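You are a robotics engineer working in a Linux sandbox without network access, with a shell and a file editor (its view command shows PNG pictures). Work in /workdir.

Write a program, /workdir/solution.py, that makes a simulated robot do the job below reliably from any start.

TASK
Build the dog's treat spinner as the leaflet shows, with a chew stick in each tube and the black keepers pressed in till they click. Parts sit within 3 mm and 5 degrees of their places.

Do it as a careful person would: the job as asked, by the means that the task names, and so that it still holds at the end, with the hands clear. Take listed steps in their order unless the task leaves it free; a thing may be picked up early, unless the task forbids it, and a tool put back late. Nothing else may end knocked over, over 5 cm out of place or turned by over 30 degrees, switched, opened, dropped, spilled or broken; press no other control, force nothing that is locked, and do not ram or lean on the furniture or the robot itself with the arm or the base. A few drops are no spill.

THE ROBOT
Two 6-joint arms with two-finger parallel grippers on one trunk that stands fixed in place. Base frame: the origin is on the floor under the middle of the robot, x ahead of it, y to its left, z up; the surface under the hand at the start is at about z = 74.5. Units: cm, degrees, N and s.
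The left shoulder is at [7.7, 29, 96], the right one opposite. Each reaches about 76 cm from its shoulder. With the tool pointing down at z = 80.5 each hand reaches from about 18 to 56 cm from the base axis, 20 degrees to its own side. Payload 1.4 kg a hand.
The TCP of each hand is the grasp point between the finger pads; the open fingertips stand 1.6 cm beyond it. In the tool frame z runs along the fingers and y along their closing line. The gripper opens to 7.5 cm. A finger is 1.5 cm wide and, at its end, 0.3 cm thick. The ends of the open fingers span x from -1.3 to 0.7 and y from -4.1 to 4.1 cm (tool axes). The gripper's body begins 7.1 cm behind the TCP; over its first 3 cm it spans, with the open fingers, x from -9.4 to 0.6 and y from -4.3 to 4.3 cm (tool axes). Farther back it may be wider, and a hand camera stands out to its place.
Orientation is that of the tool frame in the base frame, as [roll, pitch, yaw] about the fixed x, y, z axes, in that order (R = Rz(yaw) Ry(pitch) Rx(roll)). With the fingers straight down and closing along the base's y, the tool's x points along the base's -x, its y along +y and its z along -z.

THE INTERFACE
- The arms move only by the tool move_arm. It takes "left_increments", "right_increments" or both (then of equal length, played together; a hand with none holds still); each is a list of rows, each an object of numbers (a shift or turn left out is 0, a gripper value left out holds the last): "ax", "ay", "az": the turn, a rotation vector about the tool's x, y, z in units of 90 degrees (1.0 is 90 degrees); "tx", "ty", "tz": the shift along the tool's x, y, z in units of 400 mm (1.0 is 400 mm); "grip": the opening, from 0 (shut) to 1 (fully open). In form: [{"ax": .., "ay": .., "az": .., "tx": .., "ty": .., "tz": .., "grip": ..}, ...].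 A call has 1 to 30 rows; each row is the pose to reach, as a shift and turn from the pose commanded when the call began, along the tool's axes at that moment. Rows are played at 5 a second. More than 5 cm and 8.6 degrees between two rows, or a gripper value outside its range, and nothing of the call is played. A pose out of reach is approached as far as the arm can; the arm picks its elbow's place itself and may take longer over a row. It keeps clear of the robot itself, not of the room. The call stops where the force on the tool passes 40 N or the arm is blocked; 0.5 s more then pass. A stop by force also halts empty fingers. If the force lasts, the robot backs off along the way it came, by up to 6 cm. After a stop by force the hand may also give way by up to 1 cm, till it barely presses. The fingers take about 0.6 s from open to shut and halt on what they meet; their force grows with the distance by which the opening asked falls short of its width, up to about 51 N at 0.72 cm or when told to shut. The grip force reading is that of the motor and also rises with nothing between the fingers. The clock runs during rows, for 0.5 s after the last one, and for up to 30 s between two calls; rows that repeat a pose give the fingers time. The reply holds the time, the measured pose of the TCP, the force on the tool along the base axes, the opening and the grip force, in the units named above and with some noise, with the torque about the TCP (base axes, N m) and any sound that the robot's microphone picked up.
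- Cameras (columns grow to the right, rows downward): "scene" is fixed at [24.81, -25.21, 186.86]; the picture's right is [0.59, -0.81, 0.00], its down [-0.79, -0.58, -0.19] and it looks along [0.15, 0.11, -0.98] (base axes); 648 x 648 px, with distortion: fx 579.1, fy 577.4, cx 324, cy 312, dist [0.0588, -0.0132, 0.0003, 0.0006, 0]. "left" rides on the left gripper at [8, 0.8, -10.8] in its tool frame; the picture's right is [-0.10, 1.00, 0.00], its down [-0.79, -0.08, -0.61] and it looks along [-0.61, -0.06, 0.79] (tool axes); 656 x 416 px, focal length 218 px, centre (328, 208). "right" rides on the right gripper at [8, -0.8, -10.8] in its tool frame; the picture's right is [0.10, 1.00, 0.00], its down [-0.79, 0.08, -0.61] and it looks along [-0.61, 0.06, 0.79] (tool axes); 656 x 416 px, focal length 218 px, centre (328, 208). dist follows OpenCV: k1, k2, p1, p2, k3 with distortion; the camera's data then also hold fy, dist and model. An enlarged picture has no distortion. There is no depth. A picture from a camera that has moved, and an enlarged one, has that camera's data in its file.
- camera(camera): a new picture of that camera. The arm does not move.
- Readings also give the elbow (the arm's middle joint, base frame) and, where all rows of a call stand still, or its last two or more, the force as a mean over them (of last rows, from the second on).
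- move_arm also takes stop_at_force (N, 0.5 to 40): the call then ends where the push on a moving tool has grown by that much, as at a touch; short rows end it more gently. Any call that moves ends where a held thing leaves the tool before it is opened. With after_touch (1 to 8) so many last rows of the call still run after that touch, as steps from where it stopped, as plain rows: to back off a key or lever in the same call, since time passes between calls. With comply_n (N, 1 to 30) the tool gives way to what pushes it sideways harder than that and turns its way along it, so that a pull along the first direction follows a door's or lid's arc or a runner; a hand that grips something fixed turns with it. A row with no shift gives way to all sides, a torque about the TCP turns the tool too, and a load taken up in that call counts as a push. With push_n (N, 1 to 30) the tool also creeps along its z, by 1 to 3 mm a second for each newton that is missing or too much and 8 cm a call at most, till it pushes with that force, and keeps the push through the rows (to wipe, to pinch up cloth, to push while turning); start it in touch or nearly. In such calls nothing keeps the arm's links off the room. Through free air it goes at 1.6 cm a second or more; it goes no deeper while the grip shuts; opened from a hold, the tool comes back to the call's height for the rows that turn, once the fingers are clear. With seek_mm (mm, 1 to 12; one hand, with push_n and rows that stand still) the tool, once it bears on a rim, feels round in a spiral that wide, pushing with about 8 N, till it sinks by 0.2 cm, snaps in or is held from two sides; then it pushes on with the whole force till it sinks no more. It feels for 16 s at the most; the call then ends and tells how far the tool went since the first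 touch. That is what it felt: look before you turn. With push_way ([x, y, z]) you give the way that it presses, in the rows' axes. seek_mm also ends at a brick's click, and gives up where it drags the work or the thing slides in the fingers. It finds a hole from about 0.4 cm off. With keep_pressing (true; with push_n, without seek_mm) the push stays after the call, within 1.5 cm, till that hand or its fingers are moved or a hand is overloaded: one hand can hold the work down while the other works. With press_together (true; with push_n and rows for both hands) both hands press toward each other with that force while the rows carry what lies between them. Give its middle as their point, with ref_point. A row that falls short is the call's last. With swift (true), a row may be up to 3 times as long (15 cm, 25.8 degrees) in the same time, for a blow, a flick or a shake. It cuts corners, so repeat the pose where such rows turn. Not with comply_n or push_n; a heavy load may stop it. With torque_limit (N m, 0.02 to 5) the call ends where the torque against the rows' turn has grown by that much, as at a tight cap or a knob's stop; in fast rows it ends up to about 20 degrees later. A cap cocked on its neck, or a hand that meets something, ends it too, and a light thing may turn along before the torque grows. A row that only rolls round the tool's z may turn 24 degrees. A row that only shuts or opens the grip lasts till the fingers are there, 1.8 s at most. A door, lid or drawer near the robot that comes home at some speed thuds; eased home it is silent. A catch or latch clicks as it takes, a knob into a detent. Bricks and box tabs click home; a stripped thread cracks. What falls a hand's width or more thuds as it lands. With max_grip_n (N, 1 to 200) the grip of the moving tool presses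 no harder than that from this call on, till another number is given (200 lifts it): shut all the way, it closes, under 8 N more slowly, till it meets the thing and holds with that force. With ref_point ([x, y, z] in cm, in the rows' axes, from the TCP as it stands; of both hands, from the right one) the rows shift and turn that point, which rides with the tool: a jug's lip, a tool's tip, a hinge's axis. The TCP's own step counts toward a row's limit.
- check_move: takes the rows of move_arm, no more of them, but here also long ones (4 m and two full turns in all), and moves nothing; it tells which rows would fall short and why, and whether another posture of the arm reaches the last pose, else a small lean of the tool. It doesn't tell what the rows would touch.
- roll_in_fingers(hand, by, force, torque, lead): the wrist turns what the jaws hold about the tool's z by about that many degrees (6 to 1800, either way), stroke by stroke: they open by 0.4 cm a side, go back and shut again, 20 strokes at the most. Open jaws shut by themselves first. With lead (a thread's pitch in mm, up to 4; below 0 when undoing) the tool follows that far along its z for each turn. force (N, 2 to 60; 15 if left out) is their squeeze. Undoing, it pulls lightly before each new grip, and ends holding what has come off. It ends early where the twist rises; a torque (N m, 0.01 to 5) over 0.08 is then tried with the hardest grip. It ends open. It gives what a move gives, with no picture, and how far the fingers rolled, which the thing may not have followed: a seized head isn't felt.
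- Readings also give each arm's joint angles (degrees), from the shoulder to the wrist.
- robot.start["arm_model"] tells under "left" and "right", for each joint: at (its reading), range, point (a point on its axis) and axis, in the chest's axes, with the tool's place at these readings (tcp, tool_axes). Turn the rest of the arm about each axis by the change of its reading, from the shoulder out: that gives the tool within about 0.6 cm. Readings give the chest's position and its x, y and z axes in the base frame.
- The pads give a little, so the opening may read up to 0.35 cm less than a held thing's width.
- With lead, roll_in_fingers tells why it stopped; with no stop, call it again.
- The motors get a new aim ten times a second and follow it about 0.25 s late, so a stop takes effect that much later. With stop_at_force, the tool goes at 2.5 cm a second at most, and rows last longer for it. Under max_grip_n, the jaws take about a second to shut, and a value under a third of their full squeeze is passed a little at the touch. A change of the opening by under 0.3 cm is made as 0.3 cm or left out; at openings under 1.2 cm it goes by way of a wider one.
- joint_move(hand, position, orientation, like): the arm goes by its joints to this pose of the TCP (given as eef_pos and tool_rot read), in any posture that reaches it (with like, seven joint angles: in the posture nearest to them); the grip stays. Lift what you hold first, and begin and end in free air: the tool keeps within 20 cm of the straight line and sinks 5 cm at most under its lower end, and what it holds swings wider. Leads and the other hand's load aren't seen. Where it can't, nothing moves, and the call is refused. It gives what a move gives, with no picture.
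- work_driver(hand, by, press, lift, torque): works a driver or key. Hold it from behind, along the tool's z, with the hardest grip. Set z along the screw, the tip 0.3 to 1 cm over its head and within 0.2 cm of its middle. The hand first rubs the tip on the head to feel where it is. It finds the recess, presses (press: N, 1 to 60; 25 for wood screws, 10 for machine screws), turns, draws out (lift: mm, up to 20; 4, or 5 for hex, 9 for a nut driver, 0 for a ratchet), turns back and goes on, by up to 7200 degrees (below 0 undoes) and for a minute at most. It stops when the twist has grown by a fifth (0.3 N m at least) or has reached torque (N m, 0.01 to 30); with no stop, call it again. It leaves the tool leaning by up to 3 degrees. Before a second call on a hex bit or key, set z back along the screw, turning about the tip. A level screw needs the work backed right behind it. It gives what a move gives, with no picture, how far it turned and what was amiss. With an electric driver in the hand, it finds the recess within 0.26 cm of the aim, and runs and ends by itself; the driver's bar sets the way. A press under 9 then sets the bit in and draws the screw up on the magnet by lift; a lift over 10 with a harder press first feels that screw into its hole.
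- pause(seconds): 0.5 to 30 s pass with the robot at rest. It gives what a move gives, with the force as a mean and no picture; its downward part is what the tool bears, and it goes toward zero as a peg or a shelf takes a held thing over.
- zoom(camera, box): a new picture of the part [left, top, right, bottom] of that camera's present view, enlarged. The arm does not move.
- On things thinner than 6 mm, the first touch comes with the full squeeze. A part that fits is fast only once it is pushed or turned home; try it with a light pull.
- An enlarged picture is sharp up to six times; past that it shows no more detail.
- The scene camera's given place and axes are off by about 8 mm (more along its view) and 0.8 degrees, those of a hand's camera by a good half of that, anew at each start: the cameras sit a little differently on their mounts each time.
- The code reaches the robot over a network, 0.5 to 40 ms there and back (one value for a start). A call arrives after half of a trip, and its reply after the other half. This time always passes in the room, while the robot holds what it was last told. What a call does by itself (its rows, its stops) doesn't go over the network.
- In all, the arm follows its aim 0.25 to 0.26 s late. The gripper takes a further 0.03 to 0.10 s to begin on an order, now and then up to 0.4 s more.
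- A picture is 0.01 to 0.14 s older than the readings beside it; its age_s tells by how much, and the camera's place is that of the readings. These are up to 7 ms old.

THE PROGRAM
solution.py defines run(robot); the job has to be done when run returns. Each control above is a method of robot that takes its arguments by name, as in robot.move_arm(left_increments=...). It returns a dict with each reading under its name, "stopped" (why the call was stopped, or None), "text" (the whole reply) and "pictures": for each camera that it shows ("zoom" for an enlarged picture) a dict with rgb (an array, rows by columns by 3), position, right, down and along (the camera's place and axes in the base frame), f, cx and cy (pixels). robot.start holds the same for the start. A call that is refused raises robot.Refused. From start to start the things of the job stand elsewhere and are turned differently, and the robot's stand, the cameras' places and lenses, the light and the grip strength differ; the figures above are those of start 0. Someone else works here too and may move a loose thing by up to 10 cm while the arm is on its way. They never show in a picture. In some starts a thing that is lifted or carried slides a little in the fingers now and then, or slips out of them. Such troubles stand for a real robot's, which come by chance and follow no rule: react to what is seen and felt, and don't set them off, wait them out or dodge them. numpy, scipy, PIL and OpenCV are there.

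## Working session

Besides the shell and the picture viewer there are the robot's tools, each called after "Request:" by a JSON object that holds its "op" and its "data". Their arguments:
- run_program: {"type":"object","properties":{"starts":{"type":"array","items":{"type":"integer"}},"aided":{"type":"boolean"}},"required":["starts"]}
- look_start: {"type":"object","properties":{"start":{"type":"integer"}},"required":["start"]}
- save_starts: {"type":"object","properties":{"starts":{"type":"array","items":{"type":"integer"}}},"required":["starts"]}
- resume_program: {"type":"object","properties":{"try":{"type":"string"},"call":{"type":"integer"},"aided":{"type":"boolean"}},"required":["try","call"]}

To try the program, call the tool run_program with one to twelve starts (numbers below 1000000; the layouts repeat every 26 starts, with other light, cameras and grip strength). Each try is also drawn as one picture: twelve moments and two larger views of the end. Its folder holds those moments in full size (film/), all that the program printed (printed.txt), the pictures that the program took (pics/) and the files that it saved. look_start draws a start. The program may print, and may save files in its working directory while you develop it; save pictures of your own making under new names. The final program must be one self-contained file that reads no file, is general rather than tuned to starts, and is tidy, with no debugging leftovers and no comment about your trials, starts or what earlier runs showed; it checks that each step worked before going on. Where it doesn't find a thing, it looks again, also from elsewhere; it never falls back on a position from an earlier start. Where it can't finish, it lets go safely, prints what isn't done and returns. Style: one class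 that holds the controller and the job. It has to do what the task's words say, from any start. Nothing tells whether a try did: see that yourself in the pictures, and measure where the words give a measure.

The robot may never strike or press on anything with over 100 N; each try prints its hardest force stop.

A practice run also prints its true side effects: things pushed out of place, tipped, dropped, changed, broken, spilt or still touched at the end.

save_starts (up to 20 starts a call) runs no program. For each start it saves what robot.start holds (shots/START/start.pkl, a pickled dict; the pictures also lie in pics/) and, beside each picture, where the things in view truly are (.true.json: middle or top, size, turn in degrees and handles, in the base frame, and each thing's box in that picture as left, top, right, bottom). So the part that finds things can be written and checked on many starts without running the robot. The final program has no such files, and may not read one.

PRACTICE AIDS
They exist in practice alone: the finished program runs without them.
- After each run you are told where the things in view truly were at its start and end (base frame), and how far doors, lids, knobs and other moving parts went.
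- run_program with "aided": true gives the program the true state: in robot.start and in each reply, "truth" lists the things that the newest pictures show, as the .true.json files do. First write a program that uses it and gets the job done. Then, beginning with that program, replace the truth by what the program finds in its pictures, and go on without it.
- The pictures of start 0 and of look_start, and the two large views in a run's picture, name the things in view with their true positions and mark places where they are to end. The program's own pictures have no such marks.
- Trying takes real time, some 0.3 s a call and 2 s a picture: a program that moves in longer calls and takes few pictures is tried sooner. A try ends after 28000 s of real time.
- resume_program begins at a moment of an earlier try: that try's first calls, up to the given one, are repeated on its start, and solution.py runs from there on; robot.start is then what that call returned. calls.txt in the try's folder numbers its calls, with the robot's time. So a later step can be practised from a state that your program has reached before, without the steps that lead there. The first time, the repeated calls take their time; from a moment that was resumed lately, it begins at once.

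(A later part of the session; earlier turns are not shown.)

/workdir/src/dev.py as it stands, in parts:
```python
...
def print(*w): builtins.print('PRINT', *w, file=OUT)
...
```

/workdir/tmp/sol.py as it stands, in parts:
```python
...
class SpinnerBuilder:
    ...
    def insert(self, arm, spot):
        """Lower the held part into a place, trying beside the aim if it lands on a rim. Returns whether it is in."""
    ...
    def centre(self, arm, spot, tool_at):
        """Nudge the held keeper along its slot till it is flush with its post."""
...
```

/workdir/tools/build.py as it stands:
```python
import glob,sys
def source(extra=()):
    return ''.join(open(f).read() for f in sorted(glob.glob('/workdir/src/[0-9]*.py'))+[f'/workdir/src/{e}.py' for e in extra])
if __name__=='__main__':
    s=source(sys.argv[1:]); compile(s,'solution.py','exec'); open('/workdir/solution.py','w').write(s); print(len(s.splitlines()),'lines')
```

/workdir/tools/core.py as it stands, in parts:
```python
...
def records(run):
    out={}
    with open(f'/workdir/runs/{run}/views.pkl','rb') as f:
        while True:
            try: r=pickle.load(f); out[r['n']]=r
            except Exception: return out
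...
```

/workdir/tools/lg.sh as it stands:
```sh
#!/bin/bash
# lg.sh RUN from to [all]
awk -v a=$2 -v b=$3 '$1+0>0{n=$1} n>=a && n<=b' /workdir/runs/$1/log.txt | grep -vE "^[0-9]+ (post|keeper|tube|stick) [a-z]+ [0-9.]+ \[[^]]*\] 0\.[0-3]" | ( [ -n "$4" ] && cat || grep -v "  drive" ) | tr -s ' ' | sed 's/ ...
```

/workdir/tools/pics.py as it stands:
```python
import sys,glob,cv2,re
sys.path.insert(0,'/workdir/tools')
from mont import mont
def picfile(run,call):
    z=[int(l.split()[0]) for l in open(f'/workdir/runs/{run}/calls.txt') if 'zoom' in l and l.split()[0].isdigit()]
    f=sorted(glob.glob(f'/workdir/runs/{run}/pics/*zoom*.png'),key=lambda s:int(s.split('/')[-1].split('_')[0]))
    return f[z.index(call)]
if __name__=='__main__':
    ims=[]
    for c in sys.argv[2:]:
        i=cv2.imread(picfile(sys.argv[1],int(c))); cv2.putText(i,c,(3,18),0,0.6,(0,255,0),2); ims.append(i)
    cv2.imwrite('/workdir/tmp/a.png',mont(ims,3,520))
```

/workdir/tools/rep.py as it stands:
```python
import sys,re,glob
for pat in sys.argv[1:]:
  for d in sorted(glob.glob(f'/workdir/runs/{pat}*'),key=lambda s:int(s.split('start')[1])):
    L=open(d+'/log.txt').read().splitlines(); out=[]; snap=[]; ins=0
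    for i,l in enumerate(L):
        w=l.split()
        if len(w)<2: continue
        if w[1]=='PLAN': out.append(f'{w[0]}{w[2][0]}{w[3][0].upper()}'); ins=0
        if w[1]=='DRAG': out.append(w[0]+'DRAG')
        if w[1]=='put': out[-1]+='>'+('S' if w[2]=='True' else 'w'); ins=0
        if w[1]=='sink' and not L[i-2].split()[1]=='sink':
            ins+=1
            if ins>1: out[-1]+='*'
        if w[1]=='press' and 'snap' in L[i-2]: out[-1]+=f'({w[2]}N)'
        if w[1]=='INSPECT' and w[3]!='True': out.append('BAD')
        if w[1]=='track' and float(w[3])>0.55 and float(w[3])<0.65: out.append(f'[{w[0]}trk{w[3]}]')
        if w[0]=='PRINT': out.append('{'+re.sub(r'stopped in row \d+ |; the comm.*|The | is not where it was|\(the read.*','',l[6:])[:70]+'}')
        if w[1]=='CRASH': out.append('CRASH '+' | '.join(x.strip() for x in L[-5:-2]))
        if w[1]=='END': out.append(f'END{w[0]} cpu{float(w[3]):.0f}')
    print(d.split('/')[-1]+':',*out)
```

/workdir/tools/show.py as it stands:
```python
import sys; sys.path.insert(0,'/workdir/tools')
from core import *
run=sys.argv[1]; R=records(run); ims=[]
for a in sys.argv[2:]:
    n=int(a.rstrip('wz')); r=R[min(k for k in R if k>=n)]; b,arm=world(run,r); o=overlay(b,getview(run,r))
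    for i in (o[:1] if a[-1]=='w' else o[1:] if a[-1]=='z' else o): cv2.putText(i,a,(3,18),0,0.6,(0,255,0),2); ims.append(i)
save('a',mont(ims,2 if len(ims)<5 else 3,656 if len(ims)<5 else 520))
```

```bash
cd /workdir && grep -n "leant" runs/*/log.txt | cut -c1-160 | tail -4; tools/lg.sh 018_start6 1915 1930 1; grep -h "EXTRA" runs/01[5-8]*/log.txt | sed -E 's/^[0-9]+ //; s/[0-9.-]+/N/g' | cut -c1-200 | sort | uniq -c | sort -rn | head -20
```

```text
runs/018_start6/log.txt:2280:1917 EXTRA the left forearm leant on something, up to 26 N
runs/018_start6/log.txt:2283:1920 EXTRA the left forearm leant on something, up to 34 N stopped in row 2 (left hand): the arm was blocked (forearm on something 
runs/018_start6/log.txt:2285:1922 EXTRA the left forearm leant on something, up to 13 N
runs/018_start6/log.txt:2288:1923 EXTRA the left forearm leant on something, up to 9 N
1915 hold [0.98 0.] 0.84 [-0. 0.01 0. -0.01 -0.08 -0.01]
1915 in [0.06 -0.33 0.67 0.06 -0.42 -0.81]
1916 EXTRA the left forearm leant on something, up to 19 N
1916 drive l 3 t2292 [-12.62 37.56 4.91] err [-0.14 -0.31 -0.4 -0.36 0.64 -0.28] F [1.2 -3.2 -4.]
1917 EXTRA the left forearm leant on something, up to 26 N
1917 drive l 3 t2294 [-12.8 37.76 5.18] err [-0.22 -0.78 0.57 -1.04 1.39 -0.93] F [1.5 -9.3 0.4]
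1919 hold [0.98 0.] 0.82 [0. -0.02 -0.01 0.04 -0.2 0.1]
1920 EXTRA the left forearm leant on something, up to 34 N stopped in row 2 (left hand): the arm was blocked (forearm on something outside); the commanded pose is now the
PRINT Stopped: stopped in row 2 (left hand): the arm was blocked (forearm on something outside); the commanded pose is now the measured one
1922 EXTRA the left forearm leant on something, up to 13 N
1922 drive l 3 t2298 [-13.16 37.14 8.39] err [-0.24 -0.17 -0.37 -0.4 0.79 -0.] F [1.7 -1.2 -2.4]
1922 put False [-12.5 31.75 1.3] [0. 0. 1.] tool z [0.01 -0.72 -0.69]
1923 EXTRA the left forearm leant on something, up to 9 N
1923 drive l 5 t2300 [-12.36 33.57 5.85] err [0.17 0.79 -0.03 1.09 -1.33 0.55] F [1.2 1.3 -1.]
1925 hold [0.98 0.81] 0.82 [-0.01 0.01 0.01 0. 0.22 -0.09]
1926 drive l 5 t2303 [-12.14 33.08 4.72] err [0.38 0.42 0.11 0.59 -1.05 0.12] F [-1.1 -0.2 1.5]
1928 hold [0.97 0.77] 0.83 [0. 0.01 -0. 0.04 0.04 0.01]
1929 drive l 2 t2305 [-12.38 32.87 4.44] err [0.13 0.22 0.04 0.45 -0.62 0.25] F [-0.3 0.5 0.]
1930 drive l 2 t2306 [-12.48 32.73 3.71] err [0.04 0.07 0.06 0.08 -0.08 0.22] F [0. -0.1 1.2]
1930 sink 0.55 0 [0.03 0.08 0.61] [0. -0.1 1.2]
     45 EXTRA the left forearm leant on something, up to N N
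     31 EXTRA heard: snap
      5 EXTRA stopped in row N (right hand): the held thing left the tool; the commanded pose is now the measured one
      5 EXTRA stopped in row N (left hand): the arm was blocked; the commanded pose is now the measured one
      4 EXTRA stopped in row N (left hand): the held thing left the tool; the commanded pose is now the measured one
      3 EXTRA stopped in row N (right hand): the force on the tool changed by as much as was asked; the commanded pose now lies on the row's line, as far along as the tool got
      3 EXTRA stopped in row N (left hand): the force on the tool passed its limit at N N (the readings are from after the stop); the commanded pose is now the measured one
      1 EXTRA the left forearm leant on something, up to N N stopped in row N (left hand): the arm was blocked (forearm on something outside); the commanded pose is now the measured one
      1 EXTRA stopped in row N (right hand): the force on the tool passed its limit at N N (the readings are from after the stop); the commanded pose is now the measured one
      1 EXTRA heard: thud stopped in row N (right hand): the held thing left the tool; the commanded pose is now the measured one
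      1 EXTRA heard: thud stopped in row N (left hand): the held thing left the tool; the commanded pose is now the measured one
```

```bash
cd /workdir && python3 tools/rep.py 018; tools/lg.sh 018_start7 88 104 1; tools/lg.sh 018_start7 180 197 1
```

```text
018_start1: 33pR>S 63pL {Stopped: (left hand): the held thing left the tool} {post.} 83pL>w 111pL>S 144pL>w 166pL>S 199pL>w 220pL>S 251tR>w 274tL>S 308tR>S 342tR>w {Stopped: (right hand): the held thing left the tool} {tube.} 364tR>w 385tR>S 420kR>S(14N) 470kL>S(17N) 518kL>w {Stopped: (left hand): the held thing left the tool} {keeper.} 540kL>w 561kL>S(14N) 599kL>w 621kR>w 645kL>S(14N) 683sL>S 716sR>S 750sR>S [785trk0.6] BAD {spinner is built.} END801 cpu386
018_start2:
018_start4:
018_start5:
018_start6: 33pL>w 55pR>S 87pL>w 116pL>S 150pL>w 172pL>S 214kL>w 237DRAG [254trk0.6] 254pL [258trk0.58]>w 277pL>S 308tR>w 331tL>S 365tR>S BAD 403tR>S 438kL>w 461kR>S***********>S***********>S***********>S***********>S***********>S*********** 1767kR>S 1806kR>S(17N) 1845kL>w********************** {Stopped: (left hand): the arm was blocked (forearm on something outsid}>w 1937kL>S [1977trk0.56] 1977kR>S(17N) 2021kL {keeper.} 2035kL>w 2058kL>S(14N) 2096kL>w 2119kL>S(14N) 2158sR>S {Stopped: (right hand): the held thing left the tool} {stick.} 2180sR>S 2214sR>S 2249sR>w 2278sR>S [2324trk0.59] {spinner is built.} END2325 cpu496
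018_start7: 33pR>S 65pR>S 95pL {Stopped: (left hand): the force on the tool passed its limit at 48 N } 100pL>w 121pL>w 149pL>S 185pL {Stopped: (left hand): the force on the tool passed its limit at 40 N } 190pL {Stopped: (left hand): the force on the tool passed its limit at 58 N } 194pL>S 227tR>S 262tR 277tR>S 310tR>S 343kL>w 365kR>S(17N) 416DRAG 432DRAG {keeper.} 447kL>w [471trk0.57] 471kR>S(14N) 509kL>w 535kR>S(14N) 584DRAG {keeper.} 602DRAG {Stopped: (right hand): the force on the tool changed by as much as was} 630DRAG {Stopped: (right hand): the force on the tool passed its limit at 44 N } 647DRAG {Stopped: (right hand): the force on the tool changed by as much as was} 671DRAG {Stopped: (right hand): the force on the tool changed by as much as was} 686DRAG {keeper.} 702kL>S 740kL>S {Stopped: (left hand): the arm was blocked}>S* {Stopped: (left hand): the arm was blocked}>S {Stopped: (left hand): the arm was blocked}>S 886kL>w [911trk0.58] 911kL {keeper.} 923kL>w 944kR>w 966kL>S 1004kL {keeper.} 1018kL>S 1057kL>S 1106kL>S 1144kL>S 1182kL>w 1204kL>S 1247kR>S 1285kL>w 1307kL>S 1349kL>w 1371kL>S 1411kL>w 1432kL>S* {Stopped: (left hand): the arm was blocked}>S(17N) 1521sR>S [1556trk0.62] 1556sR>S [1589trk0.63] 1589sR>S [1632trk0.57] {spinner is built.} END1633 cpu649
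018_start8: 65pL>w 87pR>S 119pL>S 150pL>S
018_start9: 66pR>w 87pR>S 118pL>S 155pL>w 177pL>w 205pL>S 238pL>w 260pL>S 292tR>S 326tR>S 368DRAG
018_start10: 33pL>S 64pL>S 95pL>S 126pL>S {Stopped: (left hand): the held thing left the tool} {post.} 147pL>w 168pL>S 200tR>w 222tL>S 256tR>w {Stopped: (right hand): the held thing left the tool} {tube.} 278tR>w 299tL>S 333tR>S 367kR
018_start11:
018_start12:
018_start13:
89 hold [0.89 0.91] 0.82 [0.01 0. 0. 0.14 -0.81 -0.13]
89 in [0.08 0.01 -0.02 -0.14 -0.5 0.09]
90 grip 3.8200000000000003 3.82 0.0 F [-0.5 -1.2 1.4]
91 drive r 4 t172 [-1.77 -3.1 12.48] err [0.13 0.01 0.04 0.16 -0.22 -0.04] F [-0.1 0. -0.9]
92 drive r 3 t173 [-1.58 -2.95 16.97] err [-0.03 0.02 0. -0.05 0.01 0.01] F [0.2 -0.6 -1.1]
93 drive r 18 t178 [-4.75 -8.42 17.26] err [0.14 -0.03 0.15 -0.03 -0.48 -0.06] F [0.5 1.3 -1.]
95 track post 0.79 [-0.16 0.02 0.04 -0.14 0.32 -0.15]
95 INSPECT post True [0.93 0.92] [-0.16 0.02 0.04 -0.14 0.32 -0.15]
95 PLAN post left 20.1 1.8 [-12.09 46.19 1.24] z [0.39 -0.31 -0.87] x [0.68 -0.53 0.5] [[0. 0. 1.5]]
96 drive r 18 t186 [-24.15 -45.38 40.38] err [0.01 -0.01 -0.15 0.45 -0.27 0.04] F [0.3 0.1 -0.6]
97 EXTRA stopped in row 24 (left hand): the force on the tool passed its limit at 48 N (the readings are from after the stop); the commanded pose is now the measured one
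PRINT Stopped: stopped in row 24 (left hand): the force on the tool passed its limit at 48 N (the readings are from after the stop); the commanded pose is now the measure
99 grip 4.3999999999999995 4.41 0.2 F [-0.3 0.7 -0.3]
100 drive l 4 t197 [-13.27 48.39 14.99] err [-0.18 -0.17 -0.11 -0.32 0.42 0.] F [-0.4 -0.4 -0.8]
100 PLAN post left 20.2 4.0 [-12.82 12.97 0.82] z [0. -0. -1.] x [-0.79 -0.61 -0.] [[0. 0.4 -2.]]
101 drive l 20 t206 [-14.55 11.56 5.91] err [-0.13 -0.21 0.2 -0.12 -0.32 0.04] F [0.3 -0.3 1.7]
103 track post 0.96 [-0.02 -0.02 0.06 0.11 -0.15 -0.15]
104 drive l 2 t209 [-14.48 11.67 5.64] err [-0.03 -0.07 -0.14 0.3 -0.16 0.23] F [1.6 -0.7 -0.8]
180 drive l 4 t311 [-1.56 3.03 11.4] err [0.14 -0.06 0.07 -0.14 -0.21 -0.03] F [2.6 -1.7 -1.1]
182 drive l 33 t320 [-24.51 60.8 41.19] err [0.08 -0.01 0.02 -0.32 -0.16 0.31] F [1.4 1.6 1.8]
183 drive r 29 t326 [-6.05 9.29 14.51] err [0.18 0.11 0.22 0.56 -0.4 -0.15] F [-1.5 -3.8 -0.6]
185 track post 0.76 [-0.14 -0.01 0.03 -0.15 0.17 0.05]
185 INSPECT post True [0.93 0.89] [-0.14 -0.01 0.03 -0.15 0.17 0.05]
185 PLAN post left 21.7 1.8 [-12.09 46.19 1.24] z [0.39 -0.31 -0.87] x [0.68 -0.53 0.5] [[-1. 0. 1.5]]
186 drive r 29 t337 [-23.99 -45.55 40.25] err [0.03 -0.07 -0.27 0.08 -0.34 -0.09] F [1.4 0.3 0.5]
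187 EXTRA stopped in row 23 (left hand): the force on the tool passed its limit at 40 N (the readings are from after the stop); the commanded pose is now the measured one
PRINT Stopped: stopped in row 23 (left hand): the force on the tool passed its limit at 40 N (the readings are from after the stop); the commanded pose is now the measure
189 grip 4.42 4.41 0.1 F [0.3 0.2 0.5]
190 drive l 3 t347 [-13.31 49.43 13.83] err [0.01 -0.08 -0.16 -0.13 0.01 -0.04] F [0.1 0.5 -1.4]
190 PLAN post left 22.6 1.8 [-12.09 46.19 1.24] z [0.39 -0.31 -0.87] x [0.68 -0.53 0.5] [[1. 0. 1.5]]
191 EXTRA stopped in row 8 (left hand): the force on the tool passed its limit at 58 N (the readings are from after the stop); the commanded pose is now the measured one
PRINT Stopped: stopped in row 8 (left hand): the force on the tool passed its limit at 58 N (the readings are from after the stop); the commanded pose is now the measured
193 grip 4.42 4.41 0.2 F [1.6 -0.8 0.6]
194 drive l 4 t356 [-13.5 48.29 14.82] err [-0.21 -0.22 -0.09 -0.31 0.29 0.05] F [-0.4 -0.1 -2.1]
194 PLAN post left 24.5 1.8 [-12.09 46.19 1.24] z [0.27 -0.21 -0.94] x [0.74 -0.58 0.34] [[-1. 0. 3.]]
195 drive l 8 t383 [-14.7 48.28 6.87] err [0.02 0.02 0.19 -0.24 0.12 -0.11] F [1.4 1.7 0.6]
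197 track post 0.92 [0.06 -0.01 0.07 -0.05 0.03 -0.08]
```

```bash
cd /workdir && cat tools/presses.py; python3 tools/presses.py 018 | cut -c1-260; grep -h BIAS runs/01[78]*/log.txt
```

```text
import sys,glob,re
for pat in sys.argv[1:]:
 for d in sorted(glob.glob(f'/workdir/runs/{pat}*')):
    L=[l for l in open(d+'/log.txt').read().splitlines() if '  drive' not in l]; last={}; cur=None
    for l in L:
        w=l.split()
        if len(w)<2: continue
        if w[1]=='press' and cur is None: cur=[d[-11:].split('/')[-1],w[0],re.sub(r'\[0\. 0\. 1\.\] tool z|.*True','',last['put']),'w'+last['PLAN'].split()[5],last['in'].split(' ',2)[2]]; snap=False
        if cur and 'snap' in l: snap=True
        if cur and w[1] in('INSPECT','PLAN') or cur and w[0]=='PRINT':
            print(re.sub(r' +',' ',' '.join(cur+['SNAP' if snap else 'NO',last['press'].split(' ',2)[2], '->', l[l.rfind('['):][:20] if w[1]=='INSPECT' else l[:70]]))); cur=None
        last[w[1]]=l
018_start1 456 [-0.01 -9.41 13.2 ] [ 0. 0.66 -0.75] w4.0 [-0.01 -0. 0.33 1.85 -0.36 0.33] SNAP 14 [-0.17 -0.13 -0.64] [-0.4 0.3 15.8] 1 -> [ 0.01 -0.04 0.02 
018_start1 503 [-0.02 -3.11 13.2 ] [-0. -0.57 -0.82] w4.0 [ 0.03 0.05 0.39 -0.89 -0.3 -0.39] SNAP 17 [-0.08 0.26 -0.75] [-1.8 -1.6 15.8] 2 -> [ 0.02 0.03 -0.02 -
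018_start1 585 [ 0.01 3.09 13.2 ] [ 0. -0.63 -0.77] w4.0 [ 0.04 0.01 0.15 0.34 -0.11 -0.14] SNAP 14 [-0.15 0.14 -0.72] [ 0.4 -0.1 15.4] 3 -> [-0.08 0.01 -0. 
018_start1 669 [ 0.02 9.28 13.2 ] [-0. -0.61 -0.79] w4.0 [-0.03 -0.01 0.14 0.1 -0.37 -0.31] SNAP 14 [-0.03 0.16 -0.66] [ 0.7 -1.3 13.8] 4 -> [-0.02 0.01 -0.02 
018_start6 1791 [-0.03 -9.34 13.2 ] [-0.01 0.66 -0.75] w4.0 [-0.03 0.06 0. -0.21 0.03 -0.02] NO 29 [-0.3 -0.46 -1.88] [-2.7 -0.2 33.4] 0 -> 1806 PLAN keeper right 5.6 4.0 [-0.03 -9.27 13.32] z [-0.02 0.36 -0.9
018_start6 1830 [-0.05 -9.31 13.2 ] [-0. 0.34 -0.94] w4.0 [ 0.01 0.03 0.12 -0.52 -0.06 -0.07] SNAP 17 [-0.1 -0.14 -0.43] [-1.5 -0.2 15. ] 1 -> [ 0.02 -0.05 0.06 
018_start6 1961 [ 0.13 -3.26 13.2 ] [ 0.58 -0. -0.81] w1.8 [ 0.02 0.02 0.22 -0.12 -0.36 -0.18] NO 32 [-1.4 0.33 -2.28] [ 1.4 -3. 35.2] 1 -> 1977 PLAN keeper right 6.4 4.0 [-0.1 -3.17 13.17] z [-0.01 0.25 -0.9
018_start6 2006 [-0.02 -3.2 13.2 ] [-0. 0.23 -0.97] w4.0 [-0.05 0.03 -0.26 0.62 -0.16 -0.12] SNAP 17 [-0.2 -0.21 -0.55] [ 1.4 0.4 17.8] 2 -> [-0.04 -0. 0.01 -
018_start6 2081 [ 0.03 3.08 13.2 ] [ 0. -0.71 -0.71] w4.0 [-0.03 -0.02 0.24 -0.1 -0.12 -0.1 ] SNAP 14 [-0.09 0.27 -0.77] [ 1.2 0.5 17. ] 3 -> [-0.07 0.05 0. 
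018_start6 2144 [ 0.04 9.25 13.2 ] [-0. -0.66 -0.75] w4.0 [-0.01 -0.05 0.31 -0.5 0.14 -0.03] SNAP 14 [-0.08 0.24 -0.69] [-1.7 1.1 14.6] 4 -> [-0.13 0.03 0.06 -
018_start7 391 [-0.01 -9.33 13.2 ] [ 0. 0.57 -0.82] w4.0 [ 0.01 -0.03 0.37 0.57 -0.15 -0.05] SNAP 17 [-0.06 -0.27 -0.76] [ 1.6 -0.5 19.1] 1 -> [ 0.02 -0.04 0.01 
018_start7 496 [ 0.01 -3.14 13.2 ] [ 0.59 0. -0.81] w1.8 [ 0.13 0.02 0.2 0.25 -0.37 0.34] SNAP 14 [-0.66 -0.14 -0.7 ] [-1. -0.7 15.7] 2 -> [ 0.03 -0.04 0.01 -
018_start7 560 [ 0.03 3.05 13.2 ] [ 0.58 -0. -0.81] w1.8 [ 0.1 -0.01 0.16 0.2 -0.5 -0.39] SNAP 14 [-0.47 -0.14 -0.67] [-1.7 -0.5 14.7] 3 -> [-0.02 0.03 0.01 
018_start7 726 [ 0.02 9.28 13.2 ] [ 0.52 -0.02 -0.86] w1.8 [ 0.01 0.04 0.17 0.03 2.02 -0.34] NO 26 [-1.52 0.51 -1.61] [-1.3 0.3 24.2] 3 -> 740 PLAN keeper left 8.5 4.0 [-0.05 9.35 13.46] z [-0.04 -0.71 -0.7 ]
018_start7 763 [-0.05 9.34 13.2 ] [ 0. -0.7 -0.71] w4.0 [-0.05 0.01 0.11 -0.41 0.02 0.27] NO 29 [-0.29 0.33 -2.02] [ 1. -0.8 32.5] 3 -> PRINT Stopped: stopped in row 3 (left hand): the arm was blocked; the 
018_start7 813 [-0.07 9.32 13.2 ] [ 0. -0.7 -0.72] w4.0 [-0.01 0.03 0.17 0.09 -0.23 0.05] NO 32 [-0.22 0.27 -2.18] [-2.7 -3.8 33.7] 3 -> PRINT Stopped: stopped in row 2 (left hand): the arm was blocked; the 
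018_start7 843 [-0.1 9.3 13.2] [ 0. -0.69 -0.72] w4.0 [ 0.03 -0.06 0.12 -0.24 -0.17 0.16] NO 29 [-0.19 0.33 -1.97] [-0.5 -3.2 30. ] 3 -> PRINT Stopped: stopped in row 3 (left hand): the arm was blocked; the 
018_start7 870 [-0.04 9.31 13.2 ] [ 0. -0.69 -0.72] w4.0 [ 0.02 0. 0.03 0.08 -0.04 0.04] NO 32 [-0.4 0.15 -2.13] [-2.1 -3.2 34.7] 3 -> 886 PLAN keeper left 9.7 1.8 [-0.14 9.31 13.29] z [ 0.59 -0.03 -0.81]
018_start7 989 [ 0.16 9.24 13.2 ] [-0. -0.64 -0.77] w4.0 [ 0.2 -0.03 0.01 0.3 0.09 -0.14] NO 29 [-0.42 0.47 -2.16] [ 1.4 -0.2 33.4] 3 -> 1004 PLAN keeper left 8.3 1.8 [ 0.14 9.46 13.28] z [ 0.63 -0.02 -0.77
018_start7 1042 [-0.06 9.3 13.2 ] [-0. -0.7 -0.72] w4.0 [ 0.01 0.04 0.25 -0.36 -0. -0.04] NO 29 [-0.28 0.41 -2.01] [ 1.7 -0.5 35.6] 3 -> 1057 PLAN keeper left 8.3 1.8 [-0.08 9.2 13.42] z [ 0.57 -0.03 -0.82
018_start7 1090 [-0.04 9.2 13.2 ] [ 0.58 0.01 -0.82] w1.8 [-0.04 -0.04 0.13 -0.81 -0.38 0.17] NO 32 [-1.15 0.07 -1.93] [-1.8 -0.1 34.5] 3 -> 1106 PLAN keeper left 10.3 4.0 [-0.1 9.34 13.28] z [-0.01 -0.74 -0.6
018_start7 1129 [-0.02 9.39 13.2 ] [ 0.01 -0.71 -0.71] w4.0 [ 0.06 -0.01 0.1 -0.13 0.04 -0.09] NO 29 [-0.21 0.32 -2.12] [-4.4 -0.9 33.9] 3 -> 1144 PLAN keeper left 11.1 1.8 [ 0.05 9.36 13.15] z [ 0.58 -0.04 -0.8
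018_start7 1167 [-0.02 9.38 13.2 ] [ 0.59 0. -0.81] w1.8 [-0.01 -0. 0.16 -0.06 0.11 -0.01] NO 29 [-1.08 0.15 -1.91] [ 0.9 -1.3 34.3] 3 -> 1182 PLAN keeper left 12.6 4.0 [-0.14 9.46 13.29] z [-0. -0.97 -0.2
018_start7 1231 [ 0.03 9.26 13.2 ] [ 0. -0.65 -0.76] w4.0 [ 0.01 -0.04 0.07 0.08 -0.41 0.22] NO 32 [-0.29 0.43 -2.4 ] [ 1.2 -1.4 37.8] 3 -> 1247 PLAN keeper right 9.9 1.8 [-0.16 9.37 13.4 ] z [ 0.58 0.02 -0.8
018_start7 1270 [-0.04 9.29 13.2 ] [ 0.58 0.01 -0.81] w1.8 [-0.01 0.05 0.03 -0.07 0.08 0.16] NO 29 [-1.05 -0.69 -1.89] [ 1.3 1.5 34. ] 3 -> 1285 PLAN keeper left 12.6 4.0 [-0.07 9.29 13.22] z [ 0. -0.97 -0.2
018_start7 1334 [ 0.03 9.24 13.2 ] [-0. -0.67 -0.74] w4.0 [ 0.02 -0.03 0.13 -0.59 -0.15 -0.34] NO 29 [-0.34 0.51 -1.98] [-1.6 -1.8 33.5] 3 -> 1349 PLAN keeper left 12.5 4.0 [-0.1 9.37 13.32] z [ 0. -0.95 -0.3
018_start7 1395 [ 0.03 9.26 13.2 ] [-0. -0.63 -0.78] w4.0 [ 0.07 0.05 0.07 0.21 -0.27 0.04] NO 32 [-0.24 0.31 -2.16] [-3.5 -2.2 34.7] 3 -> 1411 PLAN keeper left 12.5 4.0 [ 0.01 9.25 13.33] z [-0. -0.97 -0.2
018_start7 1479 [ 0.03 9.3 13.2 ] [ 0. -0.63 -0.78] w4.0 [-0.12 0.03 0.13 -0.21 -0.16 -0.26] NO 32 [-0.17 0.14 -2.19] [-4. -1.1 32.2] 3 -> PRINT Stopped: stopped in row 3 (left hand): the arm was blocked; the 
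018_start7 1507 [-0. 9.07 13.2 ] [-0. -0.64 -0.77] w4.0 [ 0.02 0.02 0.15 0.23 -0.22 0.3 ] SNAP 17 [-0.03 0.27 -0.9 ] [-2. -0.7 15.3] 4 -> [-0.09 0.01 0.02 -
464 BIAS [ 0.   -0.21  0.21  0.7  -0.22  0.06]
512 BIAS [ 0.11  0.04  0.32 -0.81  0.09 -0.32]
593 BIAS [ 0.06 -0.01  0.06  1.07 -0.33 -0.41]
677 BIAS [-0.06 -0.08  0.07  0.2  -0.26 -0.14]
1839 BIAS [-0.    0.09  0.05 -0.58  0.05 -0.02]
2015 BIAS [-0.09  0.04 -0.11  3.92 -0.37 -0.42]
2089 BIAS [-0.04  0.14  0.13  0.38 -0.05 -0.02]
2152 BIAS [ 0.    0.03  0.2   0.63  0.33 -0.17]
400 BIAS [ 0.    0.    0.36  0.29 -0.03 -0.14]
504 BIAS [-0.16 -0.02  0.05  0.06  0.32  0.43]
568 BIAS [-0.14  0.03  0.02  0.21  0.18 -0.27]
1516 BIAS [ 0.02 -0.03  0.27  0.38 -0.46  0.15]
```

```bash
cd /workdir && cat > tmp/tk.py <<'E'
import sys; sys.path.insert(0,'/workdir/tools')
from core import *
np.set_printoptions(precision=2,suppress=True)
run=sys.argv[1]; R=records(run)
for n in map(int,sys.argv[2:]):
    r=R[n]; held=[p for p in r['parts'] if p[4]][0]
    c=np.r_[centre(int(run.split('start')[1])%26),75.3]
    T=r['truth']; out=[]
    for t in T:
        d=np.array(t['centre'])-c
        if t['name']=='spinner base' or (abs(d[1]-held[2][1,3])<3.5 and abs(d[0])<1.5 and 'board' not in t['name']): out.append(f"{t['name'][-5:]}{d} t{t.get('tilt')} y{t.get('turn')}")
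    print(n,'est base',r['state'][4:7]*[1,1,57],'held',held[2][:3,3],*out)
print(T[0], [t for t in T if 'keeper' in t['name']][0])
E
python3 tmp/tk.py 018_start7 391 496 560 726 763 813 843 870 989 1042 1090 1129 1167 1231 1270 1334 1395 1479 1507 1516; python3 tmp/tk.py 018_start6 1791 1830 1961 2006 2081 2144; tail -30 runs/018_start7/printed.txt | cut -c1-400
```

```text
Traceback (most recent call last):
  File "/workdir/tmp/tk.py", line 6, in <module>
    r=R[n]; held=[p for p in r['parts'] if p[4]][0]
      ~^^^
KeyError: 391
Traceback (most recent call last):
  File "/workdir/tmp/tk.py", line 6, in <module>
    r=R[n]; held=[p for p in r['parts'] if p[4]][0]
      ~^^^
KeyError: 1791
```

```bash
cd /workdir && sed -i 's/r=R\[n\];/r=R[max(k for k in R if k<=n)];/' tmp/tk.py && python3 tmp/tk.py 018_start7 391 496 560 726 763 813 843 870 989 1042 1090 1129 1167 1231 1270 1334 1395 1479 1507 1516; python3 tmp/tk.py 018_start6 1791 1830 1961 2006 2081 2144
```

```text
391 est base [-0.03  0.03 -0.  ] held [-0.03 -9.3  13.5 ]  post[ 0.  -9.3  6.8] t0 yNone  tube[ 0.  -6.1  9.3] t0 yNone eeper[ 0.  -9.3 13.3] t0 yNone  base[0.  0.  1.1] t0 yNone
496 est base [-0.   -0.02 -0.19] held [ 0.13 -3.11 13.4 ]  post[ 0.1 -3.1  6.8] t1 yNone  tube[0.1 0.1 9.4] t0 yNone  tube[ 0.1 -6.1  9.4] t0 yNone eeper[ 0.2 -3.  13.4] t1 yNone  base[0.  0.  1.1] t0 yNone
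560 est base [0.02 0.   0.06] held [ 0.13  3.09 13.36]  post[0.1 3.1 6.8] t1 yNone  tube[0.1 6.2 9.4] t0 yNone  tube[0.1 0.  9.4] t0 yNone eeper[ 0.1  3.1 13.4] t1 yNone  base[0.  0.  1.1] t0 yNone
726 est base [-0.   -0.01 -0.  ] held [ 0.02  9.34 13.42]  post[0.1 9.3 6.8] t0 yNone  tube[0.1 6.3 9.3] t1 yNone eeper[ 0.4  9.3 14.3] t178 yNone  base[0.1 0.  1.1] t0 yNone
763 est base [-0.05  0.02  0.14] held [-0.12  9.32 13.29]  post[0.  9.3 6.8] t0 yNone  tube[0.1 6.3 9.3] t0 yNone eeper[ 0.   9.2 14.3] t174 yNone  base[0.1 0.  1.1] t0 yNone
813 est base [-0.07  0.    0.17] held [-0.11  9.33 13.36]  post[0.1 9.6 6.8] t3 yNone  tube[0.1 5.9 9.4] t1 yNone eeper[ 0.   9.3 14.4] t174 yNone  base[0.1 0.  1.1] t0 yNone
843 est base [-0.05  0.01 -0.06] held [-0.01  9.25 13.31]  post[0.1 9.5 6.8] t2 yNone  tube[0.1 5.9 9.4] t3 yNone eeper[ 0.2  9.3 14.3] t175 yNone  base[0.1 0.  1.1] t0 yNone
870 est base [-0.06  0.01  0.05] held [-0.04  9.3  13.21]  post[0.1 9.6 6.8] t3 yNone  tube[0.1 5.9 9.4] t4 yNone eeper[ 0.1  9.2 14.3] t175 yNone  base[0.1 0.  1.1] t0 yNone
989 est base [ 0.04 -0.01  0.25] held [ 0.2   9.26 13.21]  post[0.1 9.6 6.8] t3 yNone  tube[0.1 5.9 9.4] t3 yNone eeper[ 0.1  9.4 13.5] t2 yNone  base[0.1 0.  1.1] t0 yNone
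1042 est base [-0.06 -0.04 -0.12] held [-0.03  9.3  13.43]  post[0.1 9.6 6.8] t3 yNone  tube[0.1 5.9 9.4] t1 yNone eeper[ 0.1  9.3 13.3] t2 yNone  base[0.1 0.  1.1] t0 yNone
1090 est base [ 0.04 -0.01  0.14] held [-0.01  9.25 13.32]  post[0.1 9.6 6.8] t3 yNone  tube[0.  6.  9.4] t1 yNone eeper[ 0.1  9.3 13.3] t1 yNone  base[0.1 0.  1.1] t0 yNone
1129 est base [-0.05  0.06  0.07] held [-0.01  9.34 13.28]  post[0.1 9.6 6.8] t3 yNone  tube[0.  5.9 9.4] t0 yNone eeper[ 0.2  9.3 13.3] t1 yNone  base[0.1 0.  1.1] t0 yNone
1167 est base [0.04 0.03 0.11] held [ 0.02  9.32 13.37]  post[0.1 9.6 6.8] t3 yNone  tube[0.  5.9 9.4] t1 yNone eeper[ 0.1  9.3 13.4] t1 yNone  base[0.1 0.  1.1] t0 yNone
1231 est base [-0.03 -0.01  0.06] held [-0.03  9.25 13.28]  post[0.1 9.6 6.8] t3 yNone  tube[0.  6.  9.4] t0 yNone eeper[ 0.   9.4 13.5] t1 yNone  base[0.1 0.  1.1] t0 yNone
1270 est base [-0.03 -0.01  0.06] held [-0.04  9.33 13.23]  post[0.1 9.6 6.8] t3 yNone  tube[0.  5.9 9.4] t1 yNone eeper[ 0.   9.4 13.3] t1 yNone  base[0.1 0.  1.1] t0 yNone
1334 est base [-0.04  0.02  0.13] held [-0.05  9.29 13.32]  post[0.1 9.6 6.8] t3 yNone  tube[0.  6.  9.4] t1 yNone eeper[ 0.1  9.3 13.3] t3 yNone  base[0.1 0.1 1.1] t0 yNone
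1395 est base [-0.02 -0.03  0.03] held [ 0.04  9.32 13.27]  post[0.1 9.6 6.8] t3 yNone  tube[0.  5.9 9.4] t1 yNone eeper[ 0.1  9.4 13.3] t1 yNone  base[0.1 0.1 1.1] t0 yNone
1479 est base [-0.04 -0.23 -0.25] held [-0.13  9.1  13.32]  post[0.1 9.6 6.8] t3 yNone  tube[0.1 5.9 9.4] t1 yNone eeper[ 0.   9.1 13.3] t2 yNone  base[0.1 0.1 1.1] t0 yNone
1507 est base [-0.04  0.03  0.01] held [-0.03  9.35 13.34]  post[0.1 9.4 6.8] t0 yNone  tube[0.1 6.2 9.4] t0 yNone eeper[ 0.1  9.5 13.4] t1 yNone  base[0.1 0.1 1.1] t0 yNone
1516 est base [-0.04  0.03  0.07] held [-0.03  9.3  13.46]  post[0.1 9.4 7.1] t0 yNone  tube[0.1 6.3 9.5] t4 yNone eeper[ 0.1  9.4 13.5] t0 yNone  base[0.1 0.1 1.1] t0 yNone
{'name': 'forked post', 'centre': [55.8, -4.4, 82.1], 'size': [1.8, 4.0, 12.4], 'yaw': -90.0, 'tilt': 0, 'foot_top_z': [75.9, 88.3]} {'name': 'axle keeper', 'centre': [55.8, -10.6, 88.5], 'size': [1.8, 4.0, 2.4], 'yaw': 90.0, 'tilt': 0, 'foot_top_z': [87.3, 89.7]}
1791 est base [-0.04 -0.03  0.05] held [-0.06 -9.29 13.22]  post[ 0.  -9.2  6.8] t0 yNone  tube[ 0.  -6.   9.3] t0 yNone eeper[ 0.1 -9.1 13.6] t7 yNone  base[0.  0.1 1.1] t0 yNone
1830 est base [-0.03  0.   -0.01] held [-0.03 -9.26 13.31]  post[ 0.  -9.2  6.8] t0 yNone  tube[ 0.  -6.1  9.3] t0 yNone eeper[ 0.1 -9.2 13.3] t1 yNone  base[0.  0.1 1.1] t0 yNone
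1961 est base [ 0.13 -0.17 -0.06] held [ 0.16 -3.26 13.42]  post[ 0.1 -3.   6.8] t1 yNone  tube[0.1 0.1 9.4] t0 yNone  tube[ 0.1 -6.2  9.4] t0 yNone eeper[ 0.2 -3.  13.4] t2 yNone  base[0.  0.1 1.1] t0 yNone
2006 est base [-0.04 -0.1  -0.03] held [-0.09 -3.18 12.93]  post[ 0.  -2.9  6.8] t1 yNone  tube[0.  0.2 9.4] t0 yNone  tube[ 0.  -6.2  9.4] t0 yNone eeper[ 0.  -2.8 13.3] t1 yNone  base[0.  0.1 1.1] t0 yNone
2081 est base [-0.02  0.01 -0.02] held [-0.06  3.07 13.4 ]  post[0.  3.2 6.8] t0 yNone  tube[0.  6.3 9.3] t0 yNone  tube[0.  0.1 9.3] t1 yNone eeper[ 0.   3.1 13.4] t1 yNone  base[0.  0.1 1.1] t0 yNone
2144 est base [-0.03 -0.07 -0.13] held [-0.02  9.17 13.5 ]  post[0.  9.3 6.8] t1 yNone  tube[0.  6.3 9.4] t0 yNone eeper[ 0.   9.2 13.4] t1 yNone  base[0.  0.1 1.1] t0 yNone
{'name': 'forked post', 'centre': [50.7, -5.5, 82.1], 'size': [1.8, 4.0, 12.4], 'yaw': -90.0, 'tilt': 0, 'foot_top_z': [75.9, 88.3]} {'name': 'axle keeper', 'centre': [50.7, 6.7, 88.7], 'size': [1.8, 4.0, 2.4], 'yaw': 90.0, 'tilt': 1, 'foot_top_z': [87.4, 89.9]}
```

```bash
cd /workdir && tools/lg.sh 018_start7 686 728; python3 tools/show.py 018_start7 702z 705z 711z 714z 717z 726z; python3 tmp/tk.py 018_start6 480 490 500 520 600 800 1000 1200 1500 1700 1760 | head -11
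```

```text
686 track keeper 0.79 [0.02 -0.21 -0.1 -0.34 -0.59 0.11]
686 DRAG keeper right [-17.91 -2.23 0.33] [6.47 2.68 0.] [0. 0. -1.] [[-20.16 -3.17 0.72]]
702 track keeper 0.0 [0. 0. 0. 0. 0. 0.]
702 track keeper 0.04 [3.03 -0.83 -0.26 0.64 -3.1 -2.06]
PRINT The keeper is not where it was.
702 keeper black 0.76 [-19.9 -2.6 0.] 0.8 [-20.06 -2.73 -0.55] [-0.03 -0.01 1.]
702 PLAN keeper left 7.6 1.8 [-20.06 -2.73 -0.55] z [0.21 -0.56 -0.8] x [-0.26 0.76 -0.6] [[1.6 -0. 1.15]]
706 track keeper 0.9 [0. 0.06 0.08 -1.07 -0.2 -0.34]
709 grip 0 1.66 54.9 F [-1.8 1.2 -0.3]
712 hold [0.78 0.74] 0.07 [-0.03 0.02 -0.02 0.16 -0.35 0.17]
712 hold [0.78 0.74] 0.71 [0.65 0.08 0.18 -1.06 -3.78 -2.11]
712 put True [0.02 9.28 13.2] [0. 0. 1.] tool z [0.52 -0.02 -0.86]
715 hold [0.92 0.9] 0.69 [0. -0. -0.02 0.07 -0.02 0.22]
718 hold [0.93 0.9] 0.72 [0.01 -0. -0.02 0.06 0.12 0.14]
720 sink 0.55 0 [-0.05 -0.08 0.64] [1.8 -0.6 0.2]
721 sink 0.2 0 [0.05 -0.17 0.5] [1.9 -1.6 2.]
722 sink -0.15 0 [0.11 -0.19 0.19] [-2.7 1.4 -0.3]
723 sink 0.14 0 [0.04 -0.03 0.41] [5.3 -3.5 1.1]
725 hold [0.93 0.93] 0.68 [0.03 -0.01 0.04 0.21 1.95 0.4]
725 centre 0.04
725 in [0.01 0.04 0.17 0.03 2.02 -0.34]
726 press 0 [0.01 -0.02 -0.01] [1. -0.8 0.6] 3
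727 press 2 [-0.28 0.12 -0.04] [5.5 -3.8 1.7] 3
728 press 5 [-0.58 0.18 -0.24] [1.8 -0.8 3.6] 3
480 est base [-0.02 -0.06 -0.05] held [ 0.05 -9.35 14.71]  post[ 0.  -9.3  6.8] t0 yNone  tube[ 0.  -6.1  9.3] t0 yNone eeper[ 0.1 -9.3 14.6] t0 yNone  base[0.  0.  1.1] t0 yNone
490 est base [-0.04 -0.11 -0.  ] held [-0.04 -9.19 13.63]  post[ 0.  -9.2  6.8] t1 yNone  tube[ 0.  -6.1  9.4] t0 yNone eeper[ 0.  -9.  13.4] t1 yNone  base[0.  0.  1.1] t0 yNone
500 est base [-0.04 -0.09 -0.05] held [-0.15 -9.54 14.55]  post[ 0.  -9.3  6.8] t0 yNone  tube[ 0.  -6.1  9.3] t0 yNone eeper[-0.1 -9.5 14.3] t1 yNone  base[0.  0.  1.1] t0 yNone
520 est base [-0.04 -0.11 -0.08] held [ 0.13 -9.61 14.63]  post[ 0.  -9.3  6.8] t0 yNone eeper[ 0.1 -9.5 14.3] t0 yNone  base[0.  0.  1.1] t0 yNone
600 est base [-0.03  0.01  0.01] held [ 0.02 -9.1  13.74]  post[ 0.  -9.2  6.8] t1 yNone  tube[ 0.  -6.1  9.4] t0 yNone eeper[ 0.  -9.  13.4] t2 yNone  base[0.  0.  1.1] t0 yNone
800 est base [-0.04  0.13 -0.01] held [-0.12 -9.41 14.48]  post[ 0.  -9.3  6.8] t0 yNone  tube[ 0.  -6.1  9.3] t0 yNone eeper[-0.1 -9.5 14.2] t1 yNone  base[0.  0.  1.1] t0 yNone
1000 est base [-0.04  0.04  0.  ] held [ 0.04 -9.14 13.71]  post[ 0.  -9.2  6.8] t1 yNone  tube[ 0.  -6.1  9.4] t0 yNone eeper[ 0.  -9.1 13.4] t1 yNone  base[0.  0.  1.1] t0 yNone
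1200 est base [-0.03  0.31  0.05] held [ 0.03 -8.8  13.76]  post[ 0.  -9.1  6.8] t1 yNone  tube[ 0.  -6.   9.4] t0 yNone eeper[ 0.  -8.9 13.4] t2 yNone  base[0.  0.  1.1] t0 yNone
1500 est base [-0.04  0.5   0.02] held [-0.15 -9.11 14.58]  post[ 0.  -9.2  6.8] t0 yNone  tube[ 0.  -6.   9.3] t0 yNone eeper[-0.2 -9.5 14.2] t1 yNone  base[0.  0.1 1.1] t0 yNone
1700 est base [-0.03  0.59  0.  ] held [-0.11 -8.53 13.74]  post[-0.1 -9.1  6.8] t1 yNone  tube[ 0.  -6.   9.4] t0 yNone eeper[-0.1 -9.  13.4] t1 yNone  base[0.  0.1 1.1] t0 yNone
1760 est base [-0.04  0.51 -0.02] held [ 0.02 -8.77 13.69]  post[ 0.  -9.2  6.8] t0 yNone  tube[ 0.  -6.   9.3] t0 yNone eeper[ 0.  -9.2 13.3] t1 yNone  base[0.  0.1 1.1] t0 yNone
```

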